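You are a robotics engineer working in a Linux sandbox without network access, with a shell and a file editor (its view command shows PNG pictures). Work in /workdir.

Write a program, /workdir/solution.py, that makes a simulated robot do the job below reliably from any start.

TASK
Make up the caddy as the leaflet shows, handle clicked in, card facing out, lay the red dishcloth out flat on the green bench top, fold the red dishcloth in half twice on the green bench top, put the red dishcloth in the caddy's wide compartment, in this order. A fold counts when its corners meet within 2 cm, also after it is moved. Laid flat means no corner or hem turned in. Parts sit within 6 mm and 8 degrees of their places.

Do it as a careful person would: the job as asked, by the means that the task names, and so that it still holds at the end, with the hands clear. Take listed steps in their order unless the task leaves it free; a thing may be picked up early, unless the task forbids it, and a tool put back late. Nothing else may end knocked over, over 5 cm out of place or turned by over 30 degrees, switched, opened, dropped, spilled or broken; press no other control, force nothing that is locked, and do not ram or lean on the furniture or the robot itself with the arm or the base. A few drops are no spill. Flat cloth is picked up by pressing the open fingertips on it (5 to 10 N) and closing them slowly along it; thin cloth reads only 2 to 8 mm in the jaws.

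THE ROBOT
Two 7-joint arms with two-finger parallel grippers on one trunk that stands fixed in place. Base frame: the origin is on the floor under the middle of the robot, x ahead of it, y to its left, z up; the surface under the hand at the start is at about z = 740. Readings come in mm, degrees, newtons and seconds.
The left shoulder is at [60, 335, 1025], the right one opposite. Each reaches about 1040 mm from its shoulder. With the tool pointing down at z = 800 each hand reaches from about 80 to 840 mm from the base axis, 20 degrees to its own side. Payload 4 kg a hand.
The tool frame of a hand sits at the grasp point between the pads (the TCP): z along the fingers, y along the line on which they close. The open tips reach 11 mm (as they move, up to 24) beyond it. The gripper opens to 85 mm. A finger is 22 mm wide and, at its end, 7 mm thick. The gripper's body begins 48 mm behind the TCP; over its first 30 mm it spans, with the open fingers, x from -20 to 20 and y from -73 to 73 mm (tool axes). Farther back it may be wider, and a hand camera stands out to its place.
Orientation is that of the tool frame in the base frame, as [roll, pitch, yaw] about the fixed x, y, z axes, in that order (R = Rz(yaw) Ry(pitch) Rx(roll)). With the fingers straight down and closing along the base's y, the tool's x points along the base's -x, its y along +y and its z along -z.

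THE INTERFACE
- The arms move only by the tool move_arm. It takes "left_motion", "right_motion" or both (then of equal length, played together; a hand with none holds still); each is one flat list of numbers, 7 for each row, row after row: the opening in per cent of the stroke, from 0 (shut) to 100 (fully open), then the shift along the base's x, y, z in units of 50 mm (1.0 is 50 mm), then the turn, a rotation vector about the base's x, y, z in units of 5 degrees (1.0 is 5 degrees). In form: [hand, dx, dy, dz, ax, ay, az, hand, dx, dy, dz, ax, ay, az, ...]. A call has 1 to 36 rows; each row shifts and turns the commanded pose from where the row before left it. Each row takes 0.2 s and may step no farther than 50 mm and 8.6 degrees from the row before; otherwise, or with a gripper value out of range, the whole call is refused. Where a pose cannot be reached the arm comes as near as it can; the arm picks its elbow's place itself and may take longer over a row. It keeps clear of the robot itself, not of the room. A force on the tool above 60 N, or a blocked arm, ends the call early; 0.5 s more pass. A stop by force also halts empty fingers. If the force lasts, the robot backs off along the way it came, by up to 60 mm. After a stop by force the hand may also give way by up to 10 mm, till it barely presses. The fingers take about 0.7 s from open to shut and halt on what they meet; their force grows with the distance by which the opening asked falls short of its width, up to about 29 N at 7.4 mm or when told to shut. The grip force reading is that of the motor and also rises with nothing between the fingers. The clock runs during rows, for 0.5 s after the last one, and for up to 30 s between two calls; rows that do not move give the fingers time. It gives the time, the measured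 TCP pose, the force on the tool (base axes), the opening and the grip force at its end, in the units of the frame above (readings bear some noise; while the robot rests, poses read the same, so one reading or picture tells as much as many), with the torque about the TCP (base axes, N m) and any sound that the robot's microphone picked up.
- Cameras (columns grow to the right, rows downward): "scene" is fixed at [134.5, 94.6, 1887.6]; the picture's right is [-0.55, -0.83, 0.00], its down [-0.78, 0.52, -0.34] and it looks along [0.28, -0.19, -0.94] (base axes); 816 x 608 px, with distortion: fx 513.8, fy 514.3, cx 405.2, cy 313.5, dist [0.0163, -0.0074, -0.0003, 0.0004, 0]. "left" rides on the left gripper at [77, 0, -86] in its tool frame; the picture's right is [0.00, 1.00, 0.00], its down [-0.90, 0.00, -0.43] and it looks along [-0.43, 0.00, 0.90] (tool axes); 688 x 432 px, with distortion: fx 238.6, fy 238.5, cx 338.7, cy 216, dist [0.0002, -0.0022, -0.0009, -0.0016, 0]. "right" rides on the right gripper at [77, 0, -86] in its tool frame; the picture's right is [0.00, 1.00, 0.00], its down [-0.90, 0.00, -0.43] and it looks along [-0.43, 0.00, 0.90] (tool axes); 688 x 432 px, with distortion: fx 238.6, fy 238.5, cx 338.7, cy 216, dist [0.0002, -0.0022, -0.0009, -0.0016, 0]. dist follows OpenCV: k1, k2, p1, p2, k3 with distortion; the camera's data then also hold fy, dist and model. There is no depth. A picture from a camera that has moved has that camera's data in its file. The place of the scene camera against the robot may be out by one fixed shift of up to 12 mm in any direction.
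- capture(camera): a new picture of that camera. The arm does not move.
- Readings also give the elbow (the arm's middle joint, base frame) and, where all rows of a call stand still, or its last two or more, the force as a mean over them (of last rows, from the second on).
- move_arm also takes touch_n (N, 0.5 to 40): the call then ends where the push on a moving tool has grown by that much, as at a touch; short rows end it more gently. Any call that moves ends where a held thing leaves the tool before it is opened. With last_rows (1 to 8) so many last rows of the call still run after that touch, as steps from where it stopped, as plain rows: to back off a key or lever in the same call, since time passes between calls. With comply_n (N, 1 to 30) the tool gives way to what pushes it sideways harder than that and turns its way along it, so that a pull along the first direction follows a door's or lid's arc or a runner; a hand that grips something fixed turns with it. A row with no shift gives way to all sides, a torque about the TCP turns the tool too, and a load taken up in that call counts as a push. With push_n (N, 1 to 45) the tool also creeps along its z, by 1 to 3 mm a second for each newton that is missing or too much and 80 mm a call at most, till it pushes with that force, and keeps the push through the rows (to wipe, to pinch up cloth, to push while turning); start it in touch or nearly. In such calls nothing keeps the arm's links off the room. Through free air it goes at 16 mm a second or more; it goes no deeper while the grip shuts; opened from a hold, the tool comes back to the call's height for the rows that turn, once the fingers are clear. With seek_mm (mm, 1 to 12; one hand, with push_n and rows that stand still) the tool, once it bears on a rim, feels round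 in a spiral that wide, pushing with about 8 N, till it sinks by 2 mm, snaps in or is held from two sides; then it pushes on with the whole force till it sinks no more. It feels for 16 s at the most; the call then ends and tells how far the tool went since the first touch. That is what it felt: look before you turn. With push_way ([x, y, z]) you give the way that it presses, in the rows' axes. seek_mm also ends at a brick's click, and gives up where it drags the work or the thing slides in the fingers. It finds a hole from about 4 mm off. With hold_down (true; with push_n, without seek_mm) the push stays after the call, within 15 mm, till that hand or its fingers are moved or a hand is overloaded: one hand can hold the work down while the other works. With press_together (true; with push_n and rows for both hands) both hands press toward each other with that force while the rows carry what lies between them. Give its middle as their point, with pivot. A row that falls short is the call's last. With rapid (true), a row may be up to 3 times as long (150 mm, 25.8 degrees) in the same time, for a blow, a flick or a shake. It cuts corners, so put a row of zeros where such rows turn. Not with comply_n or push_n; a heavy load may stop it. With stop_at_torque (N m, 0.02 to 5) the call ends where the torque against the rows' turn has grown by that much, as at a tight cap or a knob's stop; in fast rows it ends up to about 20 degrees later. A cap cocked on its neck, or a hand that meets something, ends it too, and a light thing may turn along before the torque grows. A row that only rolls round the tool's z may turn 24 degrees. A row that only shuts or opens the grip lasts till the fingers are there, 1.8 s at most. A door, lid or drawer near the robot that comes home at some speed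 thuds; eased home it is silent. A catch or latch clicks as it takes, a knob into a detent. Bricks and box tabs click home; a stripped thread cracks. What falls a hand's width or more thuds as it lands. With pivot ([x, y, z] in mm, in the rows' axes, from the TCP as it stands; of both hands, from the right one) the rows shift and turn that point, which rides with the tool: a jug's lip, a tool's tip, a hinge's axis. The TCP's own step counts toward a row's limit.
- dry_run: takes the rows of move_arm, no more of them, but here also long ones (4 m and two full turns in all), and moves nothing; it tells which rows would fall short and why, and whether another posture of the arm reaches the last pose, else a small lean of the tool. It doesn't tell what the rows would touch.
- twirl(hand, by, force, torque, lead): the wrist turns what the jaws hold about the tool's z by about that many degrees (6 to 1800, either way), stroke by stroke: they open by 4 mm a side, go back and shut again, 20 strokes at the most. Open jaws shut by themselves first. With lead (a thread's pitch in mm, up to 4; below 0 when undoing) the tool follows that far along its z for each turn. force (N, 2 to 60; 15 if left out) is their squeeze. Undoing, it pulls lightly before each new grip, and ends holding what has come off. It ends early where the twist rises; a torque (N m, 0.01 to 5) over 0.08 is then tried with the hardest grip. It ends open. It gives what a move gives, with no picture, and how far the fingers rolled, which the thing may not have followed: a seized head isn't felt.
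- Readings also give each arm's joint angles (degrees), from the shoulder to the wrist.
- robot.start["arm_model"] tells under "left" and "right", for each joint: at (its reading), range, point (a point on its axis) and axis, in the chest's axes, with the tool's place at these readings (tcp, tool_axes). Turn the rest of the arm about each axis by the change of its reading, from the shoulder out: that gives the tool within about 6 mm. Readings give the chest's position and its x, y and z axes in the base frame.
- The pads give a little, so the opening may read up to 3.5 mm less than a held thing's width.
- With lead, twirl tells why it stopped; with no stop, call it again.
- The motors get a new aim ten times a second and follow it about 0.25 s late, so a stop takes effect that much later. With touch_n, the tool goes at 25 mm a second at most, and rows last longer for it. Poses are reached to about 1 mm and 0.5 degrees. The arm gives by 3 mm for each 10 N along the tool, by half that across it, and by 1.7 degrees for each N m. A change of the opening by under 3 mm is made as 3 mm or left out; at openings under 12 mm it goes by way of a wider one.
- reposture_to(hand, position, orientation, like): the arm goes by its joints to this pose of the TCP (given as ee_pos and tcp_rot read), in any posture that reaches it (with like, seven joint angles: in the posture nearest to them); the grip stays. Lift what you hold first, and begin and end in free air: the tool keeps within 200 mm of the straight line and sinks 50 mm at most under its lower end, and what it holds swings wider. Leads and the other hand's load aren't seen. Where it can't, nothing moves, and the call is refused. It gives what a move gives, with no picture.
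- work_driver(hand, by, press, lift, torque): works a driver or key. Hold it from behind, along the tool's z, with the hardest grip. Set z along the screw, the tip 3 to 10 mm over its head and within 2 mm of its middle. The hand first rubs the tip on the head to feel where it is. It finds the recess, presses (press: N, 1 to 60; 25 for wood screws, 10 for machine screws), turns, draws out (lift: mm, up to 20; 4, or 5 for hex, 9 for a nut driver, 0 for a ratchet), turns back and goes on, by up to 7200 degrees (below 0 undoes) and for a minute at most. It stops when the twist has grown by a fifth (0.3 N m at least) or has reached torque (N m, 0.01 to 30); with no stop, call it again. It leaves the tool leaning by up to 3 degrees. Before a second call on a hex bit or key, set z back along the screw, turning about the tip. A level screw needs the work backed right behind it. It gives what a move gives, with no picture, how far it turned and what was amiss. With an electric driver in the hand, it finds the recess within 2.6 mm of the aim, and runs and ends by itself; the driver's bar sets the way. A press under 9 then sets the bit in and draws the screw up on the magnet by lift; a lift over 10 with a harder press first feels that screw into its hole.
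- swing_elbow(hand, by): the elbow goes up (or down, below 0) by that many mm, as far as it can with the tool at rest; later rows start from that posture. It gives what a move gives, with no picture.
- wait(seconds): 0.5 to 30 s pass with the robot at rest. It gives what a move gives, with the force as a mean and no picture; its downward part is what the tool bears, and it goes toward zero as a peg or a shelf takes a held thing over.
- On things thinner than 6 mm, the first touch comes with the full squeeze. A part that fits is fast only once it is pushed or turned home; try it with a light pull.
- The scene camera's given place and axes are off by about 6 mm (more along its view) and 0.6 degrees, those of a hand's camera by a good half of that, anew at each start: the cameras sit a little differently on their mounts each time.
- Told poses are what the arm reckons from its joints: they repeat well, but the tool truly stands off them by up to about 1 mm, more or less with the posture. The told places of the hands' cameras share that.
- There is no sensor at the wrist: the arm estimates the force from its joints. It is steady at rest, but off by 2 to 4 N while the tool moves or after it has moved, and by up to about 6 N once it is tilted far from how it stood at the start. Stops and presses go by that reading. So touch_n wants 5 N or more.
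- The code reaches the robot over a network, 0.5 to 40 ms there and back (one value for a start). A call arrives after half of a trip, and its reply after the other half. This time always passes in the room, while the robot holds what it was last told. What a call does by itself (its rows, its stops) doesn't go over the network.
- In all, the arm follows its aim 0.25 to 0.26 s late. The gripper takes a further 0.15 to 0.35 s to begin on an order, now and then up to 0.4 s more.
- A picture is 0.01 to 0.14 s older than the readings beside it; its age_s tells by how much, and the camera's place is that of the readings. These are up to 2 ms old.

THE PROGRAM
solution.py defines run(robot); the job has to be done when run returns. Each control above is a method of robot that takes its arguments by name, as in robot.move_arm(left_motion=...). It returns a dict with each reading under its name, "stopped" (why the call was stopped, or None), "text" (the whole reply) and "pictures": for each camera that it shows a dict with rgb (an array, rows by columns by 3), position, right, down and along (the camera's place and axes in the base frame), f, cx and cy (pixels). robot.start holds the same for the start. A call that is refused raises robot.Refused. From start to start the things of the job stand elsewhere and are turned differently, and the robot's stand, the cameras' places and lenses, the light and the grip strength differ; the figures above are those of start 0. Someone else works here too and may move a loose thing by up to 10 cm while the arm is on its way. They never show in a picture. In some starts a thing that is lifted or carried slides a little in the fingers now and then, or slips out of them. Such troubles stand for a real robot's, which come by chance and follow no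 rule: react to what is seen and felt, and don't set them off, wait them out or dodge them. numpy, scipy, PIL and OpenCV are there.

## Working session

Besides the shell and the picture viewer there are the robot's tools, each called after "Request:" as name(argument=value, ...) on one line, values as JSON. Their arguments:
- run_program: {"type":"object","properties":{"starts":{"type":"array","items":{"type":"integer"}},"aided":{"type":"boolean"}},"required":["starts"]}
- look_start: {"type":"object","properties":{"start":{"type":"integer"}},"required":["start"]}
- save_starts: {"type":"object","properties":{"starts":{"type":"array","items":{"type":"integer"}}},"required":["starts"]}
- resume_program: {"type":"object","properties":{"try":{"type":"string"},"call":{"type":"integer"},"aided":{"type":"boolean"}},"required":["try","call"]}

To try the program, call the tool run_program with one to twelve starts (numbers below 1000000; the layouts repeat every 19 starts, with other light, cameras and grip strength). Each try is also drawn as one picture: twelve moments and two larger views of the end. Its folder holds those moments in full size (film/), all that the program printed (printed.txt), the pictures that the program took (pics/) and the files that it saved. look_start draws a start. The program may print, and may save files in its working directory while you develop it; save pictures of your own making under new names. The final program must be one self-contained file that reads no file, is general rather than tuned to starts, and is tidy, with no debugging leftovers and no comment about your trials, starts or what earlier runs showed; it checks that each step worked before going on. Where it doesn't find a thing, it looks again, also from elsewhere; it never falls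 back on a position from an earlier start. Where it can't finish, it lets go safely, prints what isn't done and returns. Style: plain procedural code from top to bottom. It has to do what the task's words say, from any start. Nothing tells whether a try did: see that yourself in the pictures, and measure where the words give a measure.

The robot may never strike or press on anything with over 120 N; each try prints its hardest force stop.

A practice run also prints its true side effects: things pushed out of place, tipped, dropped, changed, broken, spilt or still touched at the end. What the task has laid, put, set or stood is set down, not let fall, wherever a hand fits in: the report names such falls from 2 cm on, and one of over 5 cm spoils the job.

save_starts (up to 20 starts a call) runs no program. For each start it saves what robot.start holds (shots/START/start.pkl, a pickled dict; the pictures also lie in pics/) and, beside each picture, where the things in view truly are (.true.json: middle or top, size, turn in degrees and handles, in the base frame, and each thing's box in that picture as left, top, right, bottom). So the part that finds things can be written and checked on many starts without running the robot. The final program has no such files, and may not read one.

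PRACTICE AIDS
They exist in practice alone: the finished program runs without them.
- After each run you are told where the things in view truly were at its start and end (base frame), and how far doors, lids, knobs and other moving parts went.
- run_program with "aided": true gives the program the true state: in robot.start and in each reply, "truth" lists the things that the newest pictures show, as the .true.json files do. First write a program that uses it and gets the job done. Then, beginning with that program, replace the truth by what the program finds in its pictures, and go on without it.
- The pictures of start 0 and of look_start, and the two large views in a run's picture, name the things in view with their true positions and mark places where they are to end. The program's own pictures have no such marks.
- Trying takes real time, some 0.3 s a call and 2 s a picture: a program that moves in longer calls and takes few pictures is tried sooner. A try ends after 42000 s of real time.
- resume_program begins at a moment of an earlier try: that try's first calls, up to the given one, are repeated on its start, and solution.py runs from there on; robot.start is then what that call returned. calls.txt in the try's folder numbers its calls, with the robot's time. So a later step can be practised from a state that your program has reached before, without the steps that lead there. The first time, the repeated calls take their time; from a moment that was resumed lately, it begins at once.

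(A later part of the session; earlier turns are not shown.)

View /workdir/pics/a.png

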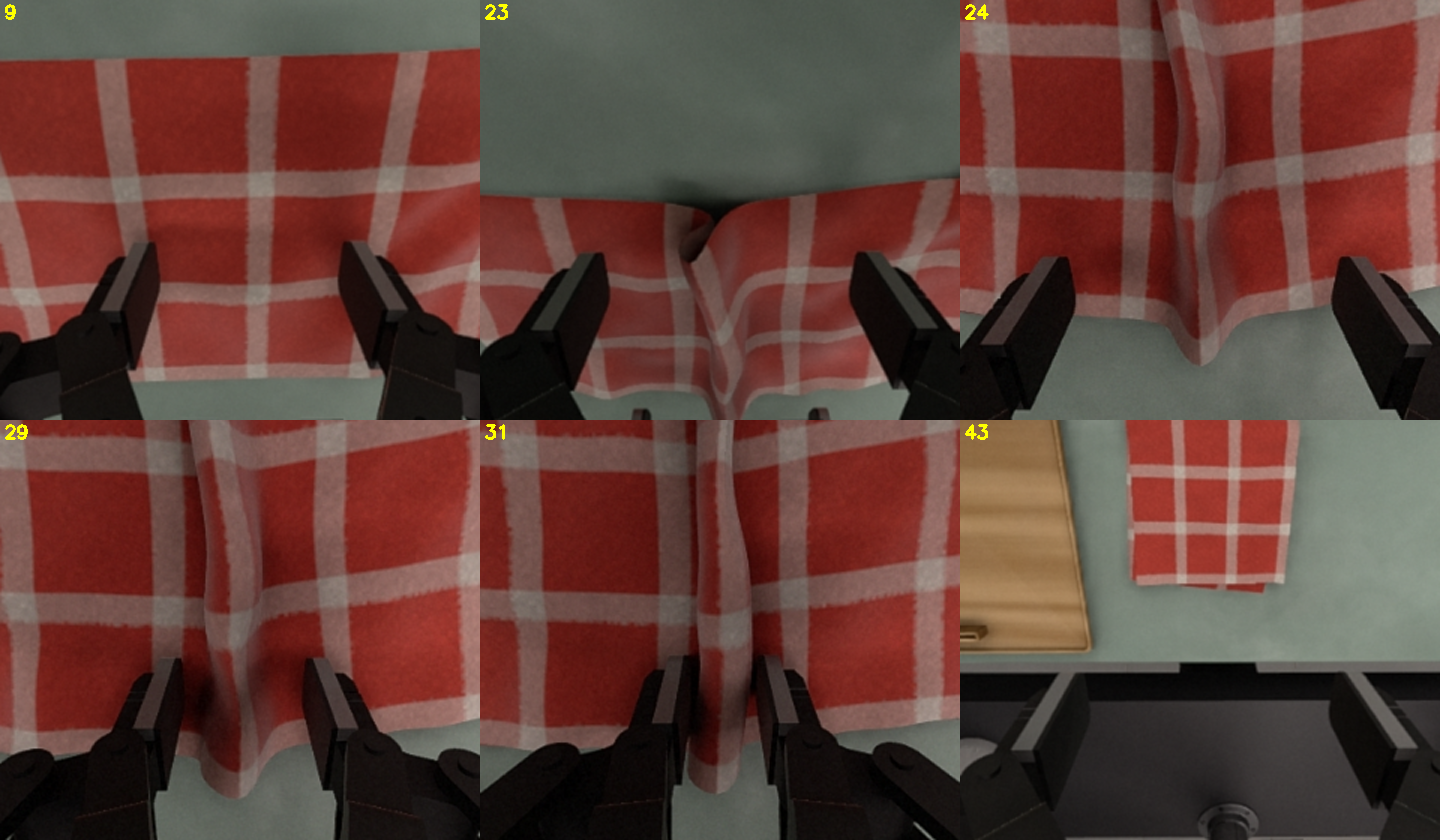

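```bash
cd /workdir; cat dev/f7.py; python dev/f7.py 075 056 044 042 2>&1 | cut -c1-200 | head -70
```

```text
"""skew of the flat cloth against the offset after fold 1"""
import sys,glob; sys.path.insert(0,'/workdir')
from dev.viz import *
np.set_printoptions(precision=1,suppress=True,linewidth=200)
oc=lambda r: np.array(tr(r,'red dishcloth')['own_corners'])
for run in sys.argv[1:]:
  for d in sorted(glob.glob('/workdir/runs/%s_start*'%run)):
    R=recs(d); hist=[]
    for k,r in enumerate(R):
        if r['call']=='capture' and 'lay_out_flat' in r['who'] and 'view_cloth' in r['who'] and tr(r,'red dishcloth'):
            c=oc(r); D=lambda i,j: np.linalg.norm(c[i]-c[j])
            if min(D(0,2),D(1,3))>395:
                s='%+.0f'%(D(0,2)-D(1,3))
                if not hist or hist[-1][1]<k-3: hist.append((s,k))
        if r['call']=='move_arm' and 'slide_fingers' in r['who'] and 'fold_first' in r['who'] and 'pinch' in r['who']:
            c=oc(R[k-3]); top=np.argsort(c[:,0])[:2]; low=[i for i in range(4) if i not in top]
            tR,tL=sorted(top,key=lambda i:c[i,1]); lR,lL=sorted(low,key=lambda i:c[i,1])
            cs=[q for q in R[k:k+12] if 'carry' in q['who'] and q['call']=='move_arm']
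            v=[q for q in R[k:k+16] if q['call']=='capture' and 'view_cloth' in q['who']]
            if len(cs)<3 or not v: continue
            off=lambda e:(e[tR,1]-e[lR,1]+e[tL,1]-e[lL,1])/2
            D=lambda i,j: np.linalg.norm(c[i]-c[j])
            print(run,d[-2:],'d02-d13',[h[0] for h in hist],'nearR',tR,'nearL',tL,'sides %.0f %.0f %.0f %.0f'%(D(0,1),D(1,2),D(2,3),D(3,0)),'z',(c[:,2]-741).astype(int),'pred %+.1f'%((D(tL,lR)-D(tR,lL))*0.707),'pinched %+.1f hang %+.1f laid %+.1f end %+.1f'%(off(oc(r)),off(oc(cs[1])),off(oc(cs[2])),off(oc(v[0]))))
            hist=[]
075 79 d02-d13 ['+22'] nearR 0 nearL 3 sides 294 292 289 284 z [ 1  1  1 14] pred -15.8 pinched -8.5 hang -12.0 laid -10.0 end -10.0
075 80 d02-d13 ['+5'] nearR 0 nearL 3 sides 294 294 290 297 z [0 0 0 0] pred -3.5 pinched -1.5 hang -4.5 laid -3.0 end -3.0
075 80 d02-d13 ['-5'] nearR 1 nearL 0 sides 291 294 294 292 z [0 1 0 0] pred -3.5 pinched -6.5 hang +0.5 laid +0.5 end +0.5
075 82 d02-d13 ['+3', '-4'] nearR 0 nearL 3 sides 294 290 294 296 z [0 0 0 0] pred +3.0 pinched +4.5 hang +0.0 laid +1.0 end +1.0
075 83 d02-d13 ['+6'] nearR 0 nearL 3 sides 293 291 292 297 z [0 1 0 0] pred -4.5 pinched -1.5 hang -6.0 laid -3.5 end -4.0
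075 84 d02-d13 ['+7'] nearR 0 nearL 3 sides 294 295 291 294 z [0 1 0 0] pred -5.0 pinched -1.5 hang -4.5 laid -3.5 end -3.5
075 85 d02-d13 [] nearR 0 nearL 3 sides 293 292 276 289 z [ 1  1  0 14] pred -17.2 pinched -2.0 hang -10.5 laid -8.5 end -8.0
075 85 d02-d13 ['+8'] nearR 1 nearL 0 sides 287 296 284 289 z [ 1  2  0 15] pred +5.8 pinched +7.5 hang +6.5 laid +3.0 end +3.0
075 88 d02-d13 ['+8'] nearR 0 nearL 3 sides 294 295 292 296 z [0 1 0 0] pred -5.5 pinched -2.5 hang -3.5 laid -2.5 end -3.0
075 89 d02-d13 ['+6'] nearR 0 nearL 3 sides 294 291 294 298 z [0 1 0 0] pred -4.5 pinched -4.5 hang -5.0 laid -3.0 end -3.0
075 90 d02-d13 ['+22'] nearR 1 nearL 2 sides 288 293 291 282 z [0 0 0 6] pred +15.4 pinched +17.0 hang +9.5 laid +5.0 end +5.5
056 67 d02-d13 ['+8'] nearR 1 nearL 0 sides 293 292 292 296 z [0 1 0 1] pred +5.5 pinched +8.5 hang +8.5 laid +5.0 end +4.5
056 67 d02-d13 ['+21'] nearR 0 nearL 3 sides 289 281 292 291 z [0 9 0 0] pred -14.8 pinched -13.5 hang -11.5 laid -7.5 end -8.0
056 67 d02-d13 ['+1', '+16', '+7'] nearR 3 nearL 2 sides 289 294 291 292 z [ 0 10  0  0] pred +4.9 pinched +1.0 hang +5.5 laid +2.5 end +3.0
056 69 d02-d13 ['+8'] nearR 0 nearL 3 sides 294 294 289 295 z [0 1 0 0] pred -6.0 pinched +0.0 hang -3.5 laid -3.5 end -3.0
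056 69 d02-d13 ['+8', '+6', '+12', '+11'] nearR 3 nearL 0 sides 292 292 291 291 z [0 0 4 8] pred +8.0 pinched +1.5 hang +7.0 laid +6.0 end +6.0
056 69 d02-d13 ['+3', '+0'] nearR 1 nearL 2 sides 279 294 293 290 z [ 4  0  4 10] pred +0.0 pinched +4.0 hang +6.0 laid +2.5 end +2.5
056 70 d02-d13 ['+5'] nearR 1 nearL 0 sides 294 286 288 292 z [ 0  1 13  0] pred +3.2 pinched +12.0 hang +13.0 laid +10.0 end +10.0
056 71 d02-d13 ['+8', '+4'] nearR 3 nearL 2 sides 294 290 292 293 z [2 0 0 0] pred +2.5 pinched +9.0 hang +17.5 laid +0.0 end +0.0
056 72 d02-d13 ['+3'] nearR 1 nearL 0 sides 289 295 295 293 z [0 2 0 1] pred +2.1 pinched -7.0 hang +1.5 laid +0.5 end +0.5
056 73 d02-d13 ['+4'] nearR 2 nearL 1 sides 293 292 290 293 z [0 5 0 1] pred -2.9 pinched +5.5 hang -2.0 laid -2.5 end -2.5
056 73 d02-d13 [] nearR 1 nearL 0 sides 276 266 284 291 z [ 0 15  0  8] pred +10.5 pinched +12.0 hang +9.0 laid +8.0 end +7.5
056 73 d02-d13 [] nearR 0 nearL 1 sides 289 292 275 281 z [5 0 6 0] pred -20.0 pinched -10.0 hang -10.0 laid -6.5 end -6.5
056 74 d02-d13 ['-0'] nearR 1 nearL 0 sides 290 288 292 290 z [0 0 0 0] pred -0.0 pinched -2.0 hang +2.0 laid +1.0 end +1.0
056 75 d02-d13 ['+11'] nearR 0 nearL 3 sides 293 295 292 290 z [0 1 0 0] pred -8.0 pinched -3.5 hang -8.0 laid -6.5 end -7.0
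056 75 d02-d13 ['+10', '+3'] nearR 3 nearL 0 sides 291 291 293 289 z [0 0 1 2] pred +2.0 pinched +4.0 hang +4.0 laid -3.5 end -3.0
056 75 d02-d13 ['+11'] nearR 3 nearL 2 sides 288 294 290 291 z [0 4 1 0] pred +7.5 pinched +6.0 hang +6.0 laid +5.5 end +4.5
056 76 d02-d13 ['+11'] nearR 0 nearL 3 sides 295 292 289 295 z [0 1 0 0] pred -7.5 pinched -2.5 hang -8.0 laid -5.0 end -5.5
056 76 d02-d13 ['+6'] nearR 2 nearL 1 sides 294 295 290 284 z [0 0 1 0] pred -4.5 pinched -1.5 hang -8.5 laid -7.0 end -7.0
056 76 d02-d13 ['+1'] nearR 1 nearL 0 sides 297 290 278 291 z [0 0 0 9] pred +0.9 pinched +5.0 hang +1.5 laid +0.0 end +0.0
056 77 d02-d13 ['+4'] nearR 3 nearL 2 sides 286 292 286 294 z [ 0 10  0  1] pred +2.9 pinched +4.5 hang +6.5 laid +4.0 end +4.0
056 77 d02-d13 ['+3', '+11'] nearR 1 nearL 2 sides 291 294 281 287 z [3 0 6 8] pred +7.5 pinched +6.5 hang +1.0 laid +2.5 end +2.5
056 77 d02-d13 ['+18'] nearR 1 nearL 2 sides 289 291 283 289 z [6 0 5 8] pred +12.9 pinched +6.5 hang +11.0 laid +6.5 end +6.5
056 78 d02-d13 ['-3'] nearR 2 nearL 3 sides 293 290 291 290 z [ 0  0 11  0] pred +1.9 pinched +5.0 hang -0.5 laid -1.0 end -1.0
044 55 d02-d13 ['+2'] nearR 1 nearL 0 sides 293 288 285 291 z [1 1 5 5] pred +1.5 pinched +19.0 hang +7.0 laid +3.0 end +2.5
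044 56 d02-d13 [] nearR 1 nearL 0 sides 295 290 266 292 z [0 1 0 0] pred +18.2 pinched +23.0 hang +10.0 laid +3.5 end +4.0
044 56 d02-d13 ['+1'] nearR 3 nearL 2 sides 286 288 292 285 z [11  0  2  1] pred +0.6 pinched +4.0 hang +4.5 laid +4.0 end +3.0
044 58 d02-d13 ['+4'] nearR 1 nearL 0 sides 291 292 292 292 z [4 0 0 0] pred +2.5 pinched +6.0 hang +6.5 laid +6.5 end +6.0
044 58 d02-d13 ['+3', '+1'] nearR 1 nearL 2 sides 290 295 292 290 z [2 0 4 4] pred +0.5 pinched +3.0 hang +14.5 laid -0.5 end -1.5
044 58 d02-d13 ['-2', '+3'] nearR 0 nearL 1 sides 289 295 288 289 z [ 4  0  3 11] pred -2.4 pinched -5.0 hang -1.0 laid +0.0 end +0.0
044 58 d02-d13 ['+6', '-4'] nearR 3 nearL 0 sides 290 291 290 288 z [4 0 6 6] pred -2.5 pinched +1.0 hang +0.5 laid -0.5 end +0.0
044 59 d02-d13 ['+1'] nearR 2 nearL 1 sides 292 295 294 293 z [2 4 0 0] pred -1.0 pinched -0.5 hang -1.5 laid -1.5 end -1.5
044 61 d02-d13 ['+8'] nearR 0 nearL 3 sides 294 291 291 297 z [0 2 0 0] pred -5.5 pinched -1.0 hang -5.5 laid -4.0 end -3.5
044 62 d02-d13 ['+11', '+8'] nearR 1 nearL 0 sides 292 293 290 293 z [0 7 0 0] pred +5.9 pinched +2.5 hang +6.0 laid +5.0 end +4.5
044 63 d02-d13 ['+9'] nearR 1 nearL 0 sides 293 293 292 293 z [2 0 0 0] pred +6.5 pinched +3.5 hang +6.5 laid +5.0 end +5.0
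044 63 d02-d13 ['+2', '+3'] nearR 3 nearL 2 sides 292 289 292 293 z [0 0 0 0] pred +2.0 pinched +0.5 hang +3.5 laid +2.5 end +2.0
044 63 d02-d13 ['+5'] nearR 3 nearL 2 sides 293 294 293 293 z [0 0 0 0] pred +3.5 pinched +2.0 hang +3.5 laid +1.5 end +1.5
044 63 d02-d13 ['+9'] nearR 0 nearL 1 sides 282 288 290 291 z [ 9 16  2  3] pred -6.4 pinched -7.5 hang -16.0 laid -10.0 end -9.5
044 63 d02-d13 ['+17'] nearR 1 nearL 2 sides 293 289 293 279 z [7 1 1 4] pred +12.3 pinched +9.5 hang +5.0 laid +27.0 end +26.5
044 64 d02-d13 ['+12'] nearR 0 nearL 3 sides 295 292 294 288 z [1 3 1 0] pred -8.4 pinched -7.5 hang -14.0 laid -8.0 end -7.5
044 64 d02-d13 [] nearR 3 nearL 0 sides 296 289 278 284 z [ 0  0  1 23] pred +15.5 pinched +3.5 hang +9.0 laid +5.5 end +5.0
044 64 d02-d13 ['+13'] nearR 3 nearL 2 sides 286 290 293 289 z [0 4 1 0] pred +9.0 pinched -9.5 hang +9.5 laid +6.0 end +6.5
044 64 d02-d13 [] nearR 3 nearL 0 sides 279 274 280 276 z [ 2  0  0 18] pred +32.0 pinched +31.0 hang +21.5 laid +16.0 end +16.0
044 64 d02-d13 [] nearR 1 nearL 0 sides 287 279 289 284 z [ 6 15  4  0] pred +15.3 pinched +5.5 hang +6.5 laid +5.0 end +5.0
044 66 d02-d13 ['+22', '+11'] nearR 1 nearL 0 sides 295 294 287 294 z [0 1 0 9] pred +7.9 pinched +3.0 hang +5.5 laid +4.0 end +4.0
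044 66 d02-d13 ['+9'] nearR 3 nearL 0 sides 294 291 290 296 z [3 0 0 0] pred +6.5 pinched +2.5 hang +4.5 laid +4.5 end +3.5
044 66 d02-d13 ['+5'] nearR 2 nearL 3 sides 291 295 290 291 z [3 0 0 0] pred -3.5 pinched +1.0 hang -4.0 laid -2.0 end -2.0
042 31 d02-d13 ['-2'] nearR 0 nearL 3 sides 292 292 292 291 z [1 1 0 0] pred +1.5 pinched +1.0 hang +2.5 laid +1.0 end +1.0
042 33 d02-d13 ['+2'] nearR 0 nearL 3 sides 293 291 289 292 z [0 3 0 0] pred -1.5 pinched -1.5 hang -3.5 laid -3.0 end -2.5
042 33 d02-d13 ['+9'] nearR 1 nearL 0 sides 292 294 289 294 z [3 0 0 4] pred +6.5 pinched +6.5 hang +6.0 laid +4.5 end +4.5
042 34 d02-d13 ['+10'] nearR 1 nearL 0 sides 289 294 293 292 z [0 7 0 0] pred +7.0 pinched +3.0 hang +6.0 laid +4.5 end +4.5
042 35 d02-d13 ['+8'] nearR 3 nearL 2 sides 291 296 293 291 z [0 1 0 0] pred +5.5 pinched +1.0 hang +6.5 laid +1.5 end +2.0
042 36 d02-d13 ['+6'] nearR 1 nearL 0 sides 290 297 289 293 z [2 1 0 0] pred +4.4 pinched +8.0 hang +9.0 laid +5.0 end +5.0
042 37 d02-d13 ['+11'] nearR 0 nearL 3 sides 294 294 291 294 z [0 0 0 0] pred -7.5 pinched -2.5 hang -6.0 laid -5.0 end -5.0
042 38 d02-d13 ['+4'] nearR 1 nearL 0 sides 285 294 288 291 z [0 5 0 0] pred +3.1 pinched -5.0 hang +0.0 laid -0.5 end -0.5
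042 39 d02-d13 ['+8', '+3'] nearR 0 nearL 3 sides 292 293 293 294 z [1 0 0 0] pred -2.0 pinched -2.0 hang -2.5 laid -2.0 end -2.0
042 40 d02-d13 ['-11', '+4'] nearR 0 nearL 3 sides 289 294 292 287 z [3 3 0 3] pred -3.0 pinched -7.0 hang -4.0 laid -3.5 end -4.0
042 41 d02-d13 ['+18'] nearR 1 nearL 0 sides 292 292 283 279 z [ 2  1  0 17] pred +12.8 pinched +4.0 hang +8.0 laid +4.0 end +3.5
042 42 d02-d13 ['+8'] nearR 0 nearL 3 sides 294 292 292 297 z [1 2 0 0] pred -5.5 pinched -1.0 hang -5.5 laid -3.5 end -3.5
```

```bash
cd /workdir; for r in 057 062 063 064 065 066 067; do echo == $r; grep -vE "juts|pads|see:" runs/${r}_start58/log.txt | cut -c1-200 | head -24; ls runs/${r}_start58/p0*.png | sed 's/.*\///' | tr '\n' ' '; echo; done; cat dev/e38.py
```

```text
== 057
[2 460.9]       cloth 336,137,7 336,-158,3 337,-164,1 335,131,3 d [295, 6, 295, 7, 301, 289] open 0.52
[7 471.4] pinch [('left', array([403.4, -13.9, 766.2, 177.7,   0.3,  -0.1]), 3.6)]
[7 471.4]       cloth 339,108,8 350,-135,3 351,-142,1 337,103,3 d [243, 7, 245, 7, 250, 238] open 0.4
[8 472.3]    lifted [3.6]
[13 478.1]       cloth 341,80,8 352,-103,3 353,-109,1 339,74,3 d [183, 6, 183, 8, 189, 177] open 0.3
[15 479.7]       cloth 333,-3,40 354,-49,37 365,-16,22 339,-3,37 d [50, 37, 32, 6, 38, 48] open 0.08
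[17 482.6]       cloth 398,-82,39 435,-57,34 401,-46,20 396,-75,34 d [44, 38, 32, 8, 40, 42] open 0.08
[20 488.9]       cloth 203,-42,19 240,-11,16 203,-4,0 202,-34,14 d [48, 40, 33, 9, 42, 44] open 0.08
[21 492.4]       cloth 306,-47,6 308,-34,1 293,-22,1 306,-43,4 d [14, 19, 24, 4, 28, 9] open 0.26
[26 500.7]       cloth 309,-45,7 310,-34,1 295,-21,1 308,-43,5 d [12, 19, 25, 3, 28, 10] open 0.27
[30 508.6] FOLDED [162.2 162.8] 1.13 jut 14.3
[30 508.6]       cloth 309,-45,7 310,-34,1 295,-21,1 308,-43,5 d [12, 19, 25, 3, 28, 10] open 0.27
p002.png p009.png p011.png p013.png p015.png p017.png p023.png p026.png p030.png 
== 062
[2 460.9]       cloth 336,137,7 336,-158,3 337,-164,1 335,131,3 d [295, 6, 295, 7, 301, 289] open 0.52
[7 471.4] pinch [('left', array([426.8, -16.8, 766.2, 178. ,   0.2,   0.1]), 4.0)]
[7 471.4]       cloth 353,116,7 340,-134,3 341,-140,1 351,111,3 d [250, 6, 251, 6, 256, 245] open 0.41
[8 472.3]    lifted [4.0]
[10 474.2]       cloth 348,-17,31 365,-39,29 368,-20,20 360,-18,25 d [27, 21, 9, 13, 23, 21] open 0.08
[11 477.1]       cloth 446,-85,28 461,-53,26 443,-64,18 441,-74,22 d [35, 22, 10, 13, 23, 29] open 0.08
[12 479.0]       cloth 206,-18,9 224,18,6 205,6,-1 201,-9,3 d [40, 23, 16, 11, 26, 35] open 0.08
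[13 482.5]       cloth 304,-43,10 304,-35,1 297,-31,2 299,-35,9 d [12, 8, 8, 9, 16, 9] open 0.26
[13 482.5] 3.6
[15 486.3]       cloth 306,-42,9 305,-34,1 298,-31,2 300,-34,9 d [11, 7, 7, 10, 15, 9] open 0.27
[17 489.8] FOLDED [157.3 158.8] 1.12 jut 9.4
[17 489.8]       cloth 306,-42,9 305,-34,1 298,-31,2 300,-34,9 d [11, 7, 7, 10, 15, 9] open 0.27
p002.png p009.png p017.png 
== 063
[2 460.9]       cloth 336,137,7 336,-158,3 337,-164,1 335,131,3 d [295, 6, 295, 7, 301, 289] open 0.52
[7 471.6] pinch [('left', array([438.4, -13.6, 766.3, 177.9,   0.2,  -0.2]), 4.4)]
[7 471.6]       cloth 363,124,7 352,-140,3 353,-147,1 360,118,3 d [264, 7, 265, 7, 271, 258] open 0.42
[8 472.5]    lifted [4.4]
[10 474.4]       cloth 376,38,28 376,-37,23 395,-44,6 369,35,32 d [75, 26, 87, 8, 87, 72] open 0.1
[11 477.3]       cloth 405,-93,28 480,-61,22 472,-41,3 416,-100,33 d [81, 28, 86, 13, 88, 75] open 0.11
[12 479.4]       cloth 137,-7,12 240,18,3 253,33,1 146,-18,16 d [106, 19, 119, 14, 123, 101] open 0.12
[13 482.9]       cloth 303,-25,6 402,49,1 380,37,1 310,-40,6 d [123, 25, 104, 16, 98, 128] open 0.23
[13 482.9] 3.6
[15 486.6]       cloth 303,-24,7 402,49,1 380,38,1 311,-40,6 d [123, 24, 104, 17, 99, 127] open 0.23
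[17 490.1] FOLDED [154.4 151.2] 1.04 jut 8.4
[17 490.1]       cloth 303,-24,7 402,49,1 380,38,1 311,-40,6 d [123, 24, 104, 17, 99, 127] open 0.23
p002.png p009.png p017.png 
== 064
[2 460.9]       cloth 336,137,7 336,-158,3 337,-164,1 335,131,3 d [295, 6, 295, 7, 301, 289] open 0.52
[3 460.9] {'left': array([438.9, -15.2, 764. , 178.1, -19.7,   0.7]), 'right': array([348.1, -12.2, 764. , 178.1,  18.7,  -0.6])} {'left': 270, 'right': 270}
[8 471.7] pinch [('left', array([436. , -16.8, 767.3, 178. ,  -7.5,   0.4]), 5.1)]
[8 471.7]       cloth 364,123,7 363,-149,3 365,-156,1 361,118,3 d [272, 7, 274, 7, 279, 267] open 0.43
[9 472.6]    lifted [5.1]
[10 473.6]       cloth 360,109,7 362,-134,3 364,-141,1 357,104,3 d [243, 7, 245, 7, 250, 238] open 0.37
[17 484.1]       cloth 351,100,7 349,-118,3 351,-125,1 349,95,3 d [218, 7, 220, 6, 225, 213] open 0.34
[17 484.1] widths 5.1 4.4
[20 489.3] hangs [(array([194.2,  69.9, 896.2, 270.2,  -2.2, -16.6]), 4.8), (array([194.3, -20.4, 895.6, 270. ,   0.2,  17.1]), 4.4)]
[20 489.3]       cloth 185,-25,15 210,-27,16 209,-20,2 193,-21,6 d [25, 15, 16, 12, 27, 20] open 0.09
[21 492.8] laid [(array([440.4,  69.8, 772.1, 270.3, -44.8, -17.4]), 4.4), (array([440.5, -19.3, 772.4, 269.9, -45.1,  16.9]), 4.4)]
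[21 492.8]       cloth 308,-33,11 308,-27,1 299,-29,2 301,-32,9 d [11, 9, 7, 7, 13, 11] open 0.24
[23 496.4]       cloth 309,-32,11 309,-27,1 300,-29,2 303,-31,9 d [11, 9, 7, 6, 13, 10] open 0.27
[26 504.2] FOLDED [159.4 156.2] 1.12 jut 10.5
[26 504.2]       cloth 309,-32,11 309,-27,1 300,-29,2 303,-31,9 d [11, 9, 7, 6, 13, 10] open 0.27
p002.png p011.png p014.png p016.png p018.png p026.png 
== 065
[2 460.9]       cloth 336,137,7 336,-158,3 337,-164,1 335,131,3 d [295, 6, 295, 7, 301, 289] open 0.52
[8 471.8] pinch [('left', array([437.6, -13.3, 766.8, 177.8,  -7.4,   0.1]), 5.5)]
[8 471.8]       cloth 363,126,8 358,-145,3 360,-151,1 360,121,3 d [271, 6, 272, 7, 277, 266] open 0.43
[9 472.7]    lifted [5.1]
[14 481.6]       cloth 356,110,7 359,-131,3 361,-137,1 354,105,3 d [241, 6, 242, 6, 247, 236] open 0.37
[15 485.7] tent 5.1 12.7
[18 491.5] hangs [(array([194.2,  76.3, 900.1, 270.2,  -4.3, -15.8]), 4.8), (array([195. , -16.8, 899.4, 270. ,  -0. ,  15.9]), 9.1)]
[18 491.5]       cloth 175,-41,30 191,-27,20 184,-23,12 177,-44,29 d [23, 11, 27, 3, 27, 23] open 0.07
[19 494.8] laid [(array([440.7,  76.7, 775.1, 270.2, -31.8, -16.2]), 4.8), (array([440. , -15.8, 776.2, 270.1, -32.1,  15.9]), 10.1)]
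[19 494.8]       cloth 321,-45,8 314,-30,1 307,-26,2 323,-46,6 d [17, 8, 25, 3, 24, 19] open 0.25
[24 506.0] FOLDED [157. 167.] 1.15 jut 13.8
[24 506.0]       cloth 323,-44,8 315,-29,1 308,-26,2 324,-45,6 d [18, 7, 25, 2, 24, 19] open 0.28
[27 513.6] spot caddy [ 393.3 -459.4   -0.6] 0.69 [ 1.3  0.3 -0.6]
[30 521.5] caddy grip 72.0 [ 0.2 -1.1 -2.4 -0.1 -0.3  0. ]
[38 539.9] spot caddy [ 391.9 -246.  -179.4] 0.69 [ 3.  -0.7 -0.4]
[41 546.7] FOLDED [157. 167.] 1.15 jut 12.9
[41 546.7]       cloth 323,-44,8 315,-29,1 308,-26,2 324,-45,6 d [18, 7, 25, 2, 24, 19] open 0.28
[47 560.5] pinch [('left', array([410.7,  92.1, 766.9, 269.9,  -4.8,  -5.2]), 6.8), ('right', array([408.9, -21.7, 768.2,  89.9,  -5. ,   5.1]), 8.4)]
[47 560.5]       cloth 324,-49,7 314,-32,1 307,-29,2 324,-48,6 d [20, 7, 25, 1, 26, 19] open 0.22
[48 561.4]    lifted [6.8, 6.8]
[50 565.0] hangs [(array([201.6,  43.2, 924.4, 269.7,  -0.1,  -5.3]), 6.8), (array([202.1, -70.8, 924.1,  90. ,  -0. ,   4.9]), 6.8)]
[50 565.0]       cloth 199,-99,81 221,-76,56 210,-73,55 199,-92,75 d [40, 11, 29, 9, 38, 33] open 0.07
[51 569.7] laid [(array([ 363.7, -191.2,  777.7,  270. ,   11.8,   -4.9]), 6.8), (array([ 364.8, -304.2,  778.2,   89.8,    3. ,    5.1]), 6.8)]
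[51 569.7]       cloth 288,-334,9 265,-310,5 264,-311,7 284,-330,9 d [33, 2, 27, 5, 33, 27] open 0.21
p002.png p014.png p016.png p024.png p027.png p038.png p041.png p056.png 
== 066
[2 460.9]       cloth 336,137,7 336,-158,3 337,-164,1 335,131,3 d [295, 6, 295, 7, 301, 289] open 0.52
[8 471.8] pinch [('left', array([433. , -13.5, 767.2, 178. ,  -7.5,   0.1]), 4.0)]
[8 471.8]       cloth 364,125,8 364,-149,3 366,-155,1 361,120,3 d [274, 6, 275, 7, 280, 269] open 0.43
[9 472.7]    lifted [3.6]
[16 480.5]       cloth 363,113,7 365,-134,3 367,-141,1 361,107,3 d [247, 7, 248, 7, 254, 241] open 0.37
[17 485.2] tent [0. 4.] 3.6 4.4
[20 491.0] hangs [(array([194.6,  73.9, 899.9, 270. ,  -4.1, -17.2]), 3.6), (array([194.5, -13.7, 900.5, 270.3,   0. ,  17.2]), 4.4)]
[20 491.0]       cloth 198,-26,28 220,-3,5 228,5,1 199,-23,24 d [39, 12, 46, 5, 50, 34] open 0.08
[21 494.4] laid [(array([440.7,  73.7, 775.7, 270.3, -31.9, -17.5]), 3.6), (array([440.9, -13.1, 776.3, 269.8, -32. ,  17.4]), 4.4)]
[21 494.4]       cloth 323,-35,7 302,-10,1 291,-5,1 322,-34,6 d [33, 12, 42, 1, 44, 31] open 0.24
[26 505.6] FOLDED [167. 169.] 1.16 jut 30.2
[26 505.6]       cloth 322,-34,7 302,-10,1 290,-5,1 321,-34,6 d [31, 13, 42, 1, 43, 31] open 0.28
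[26 505.6] Traceback (most recent call last):
  File "solution.py", line 1725, in run
    try: dev_main(_Proxy(robot))
         ~~~~~~~~^^^^^^^^^^^^^^^
  File "solution.py", line 1753, in dev_main
    stow(fold_second(cloth, 30))
         ~~~~~~~~~~~^^^^^^^^^^^
  File "solution.py", line 1596, in fold_second
    return check_folded(fold(yaws, path), SIDE / 2, leeway)
  File "solution.py", line 1564, in check_folded
    raise Setback("the dishcloth's corners do not meet")
<run_path>.Setback: the dishcloth's corners do not meet
p002.png p014.png p016.png p018.png p026.png 
== 067
[2 460.9]       cloth 336,137,7 336,-158,3 337,-164,1 335,131,3 d [295, 6, 295, 7, 301, 289] open 0.52
[3 460.9] 52 True [array([175.,  36., 907., 270.,   0.,   0.]), array([177.,  36., 834., 270.,  -8.,  -0.])]
[4 460.9] 70 True [array([157.,  36., 907., 270.,   0.,   0.]), array([159.,  36., 834., 270.,  -8.,  -0.])]
[5 460.9] 90 True [array([137.,  36., 907., 270.,   0.,   0.]), array([139.,  36., 834., 270.,  -8.,  -0.])]
[10 466.9] centre [414.9 -16.6 758.3 178.1   0.2  -0. ] 70.9 [-0.1 -1.8] [0.  0.7]
[14 470.1] centre [415.2 -15.5 758.2 178.1   0.3  -0. ] 70.9 [-0.1 -1.8] [-0.  -0.1]
[14 470.1]       cloth 336,137,7 336,-158,3 337,-164,1 335,131,3 d [295, 6, 295, 7, 301, 289] open 0.52
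[15 474.7] pinch [415.7 -16.4 766.2 177.9   0.2  -0.2] 3.2
[15 474.7]       cloth 345,110,8 353,-137,3 353,-144,1 343,105,3 d [247, 7, 249, 7, 254, 242] open 0.4
[17 477.8]       cloth 346,-10,44 369,-43,39 372,-29,28 358,-11,37 d [40, 18, 24, 13, 35, 33] open 0.1
[18 480.9] hangs [174.8  36.3 906.9 270.    0.1  -0.1] 3.2
[18 480.9]       cloth 189,-19,17 215,-5,16 208,-2,2 184,-11,12 d [29, 15, 27, 10, 29, 31] open 0.1
[19 484.4] laid [440.2  35.7 775.  270.2 -31.9  -0.2] 3.2
[19 484.4]       cloth 295,-15,12 306,-29,1 293,-25,1 296,-5,12 d [20, 13, 23, 10, 15, 28] open 0.23
[23 491.4] FOLDED [158.  158.7] 1.11 jut 10.9
[23 491.4]       cloth 299,-14,10 308,-29,1 295,-24,1 298,-5,10 d [19, 13, 21, 9, 14, 27] open 0.26
[26 498.9] spot caddy [ 393.1 -459.4   -0.6] 0.70 [ 1.1  0.3 -0.6]
[29 506.3] caddy grip 72.0 [ 0.2 -0.4 -1.9 -0.  -0.1  0. ]
[37 525.0] spot caddy [ 393.5 -253.5 -179.8] 0.67 [ 2.6 -0.1 -0.8]
[40 531.4] FOLDED [158.  159.2] 1.11 jut 11.6
[40 531.4]       cloth 299,-14,10 308,-29,1 295,-24,1 298,-5,10 d [19, 13, 21, 9, 14, 27] open 0.26
[46 543.3] pinch [('left', array([420.9,  81.1, 766.9, 258.2,  -5.2,  -4. ]), 11.6), ('right', array([398.3, -23.4, 768.8,  77.9,  -3.4,   6.1]), 4.4)]
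[46 543.3]       cloth 307,-33,8 308,-33,1 295,-29,1 296,-12,11 d [7, 13, 19, 23, 14, 26] open 0.2
[47 544.2]    lifted [11.2, 4.4]
p002.png p010.png p014.png p023.png p026.png p037.png p040.png p055.png 
def dev_main(robot):
    restore(robot)
    cloth = view_cloth(z=1000); TC()
    a, b = fold_line(cloth, -LEFTWARD)
    along = unit(b - a)
    path = drawing_in(102, 25, max(180, 440 - state["front"]))
    a, b = a + SHIFT * LEFTWARD, b + SHIFT * LEFTWARD
    spots, yaws = plan_across(a, b, (NEAR, FAR), path)
    print(spots, yaws)
    pinch({"left": touch_pose("left", b - FAR * along, spots["left"][3], -LEAN * along)}, OPEN, 6)
    move("left", shifted(spots["left"], dz=LIFT), speed=60); TC()
    take("left")
    p = shifted(spots["right"], dz=LIFT - DROOP)
    come_over({"right": p}, 50)
    take("right")
    move("right", p, speed=50)
    take("right")
    slide_fingers(["right"], 0); TC()
    state["holds"]["right"] = 0.5
    print("widths", width("left"), width("right"))
    take("right")
    carry(yaws, path)
    release(HANDS); TC()
    state["cloth"] = np.array([state["front"] + path[-1][0] - 60, path[-1][1]])
    check_folded(view_cloth(z=1000), SIDE / 2, 30)
OPEN, NEAR, FAR, SHIFT, LEAN, LIFT, DROOP = 68, 24, 42, 0.0, 8, 45, 6
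```

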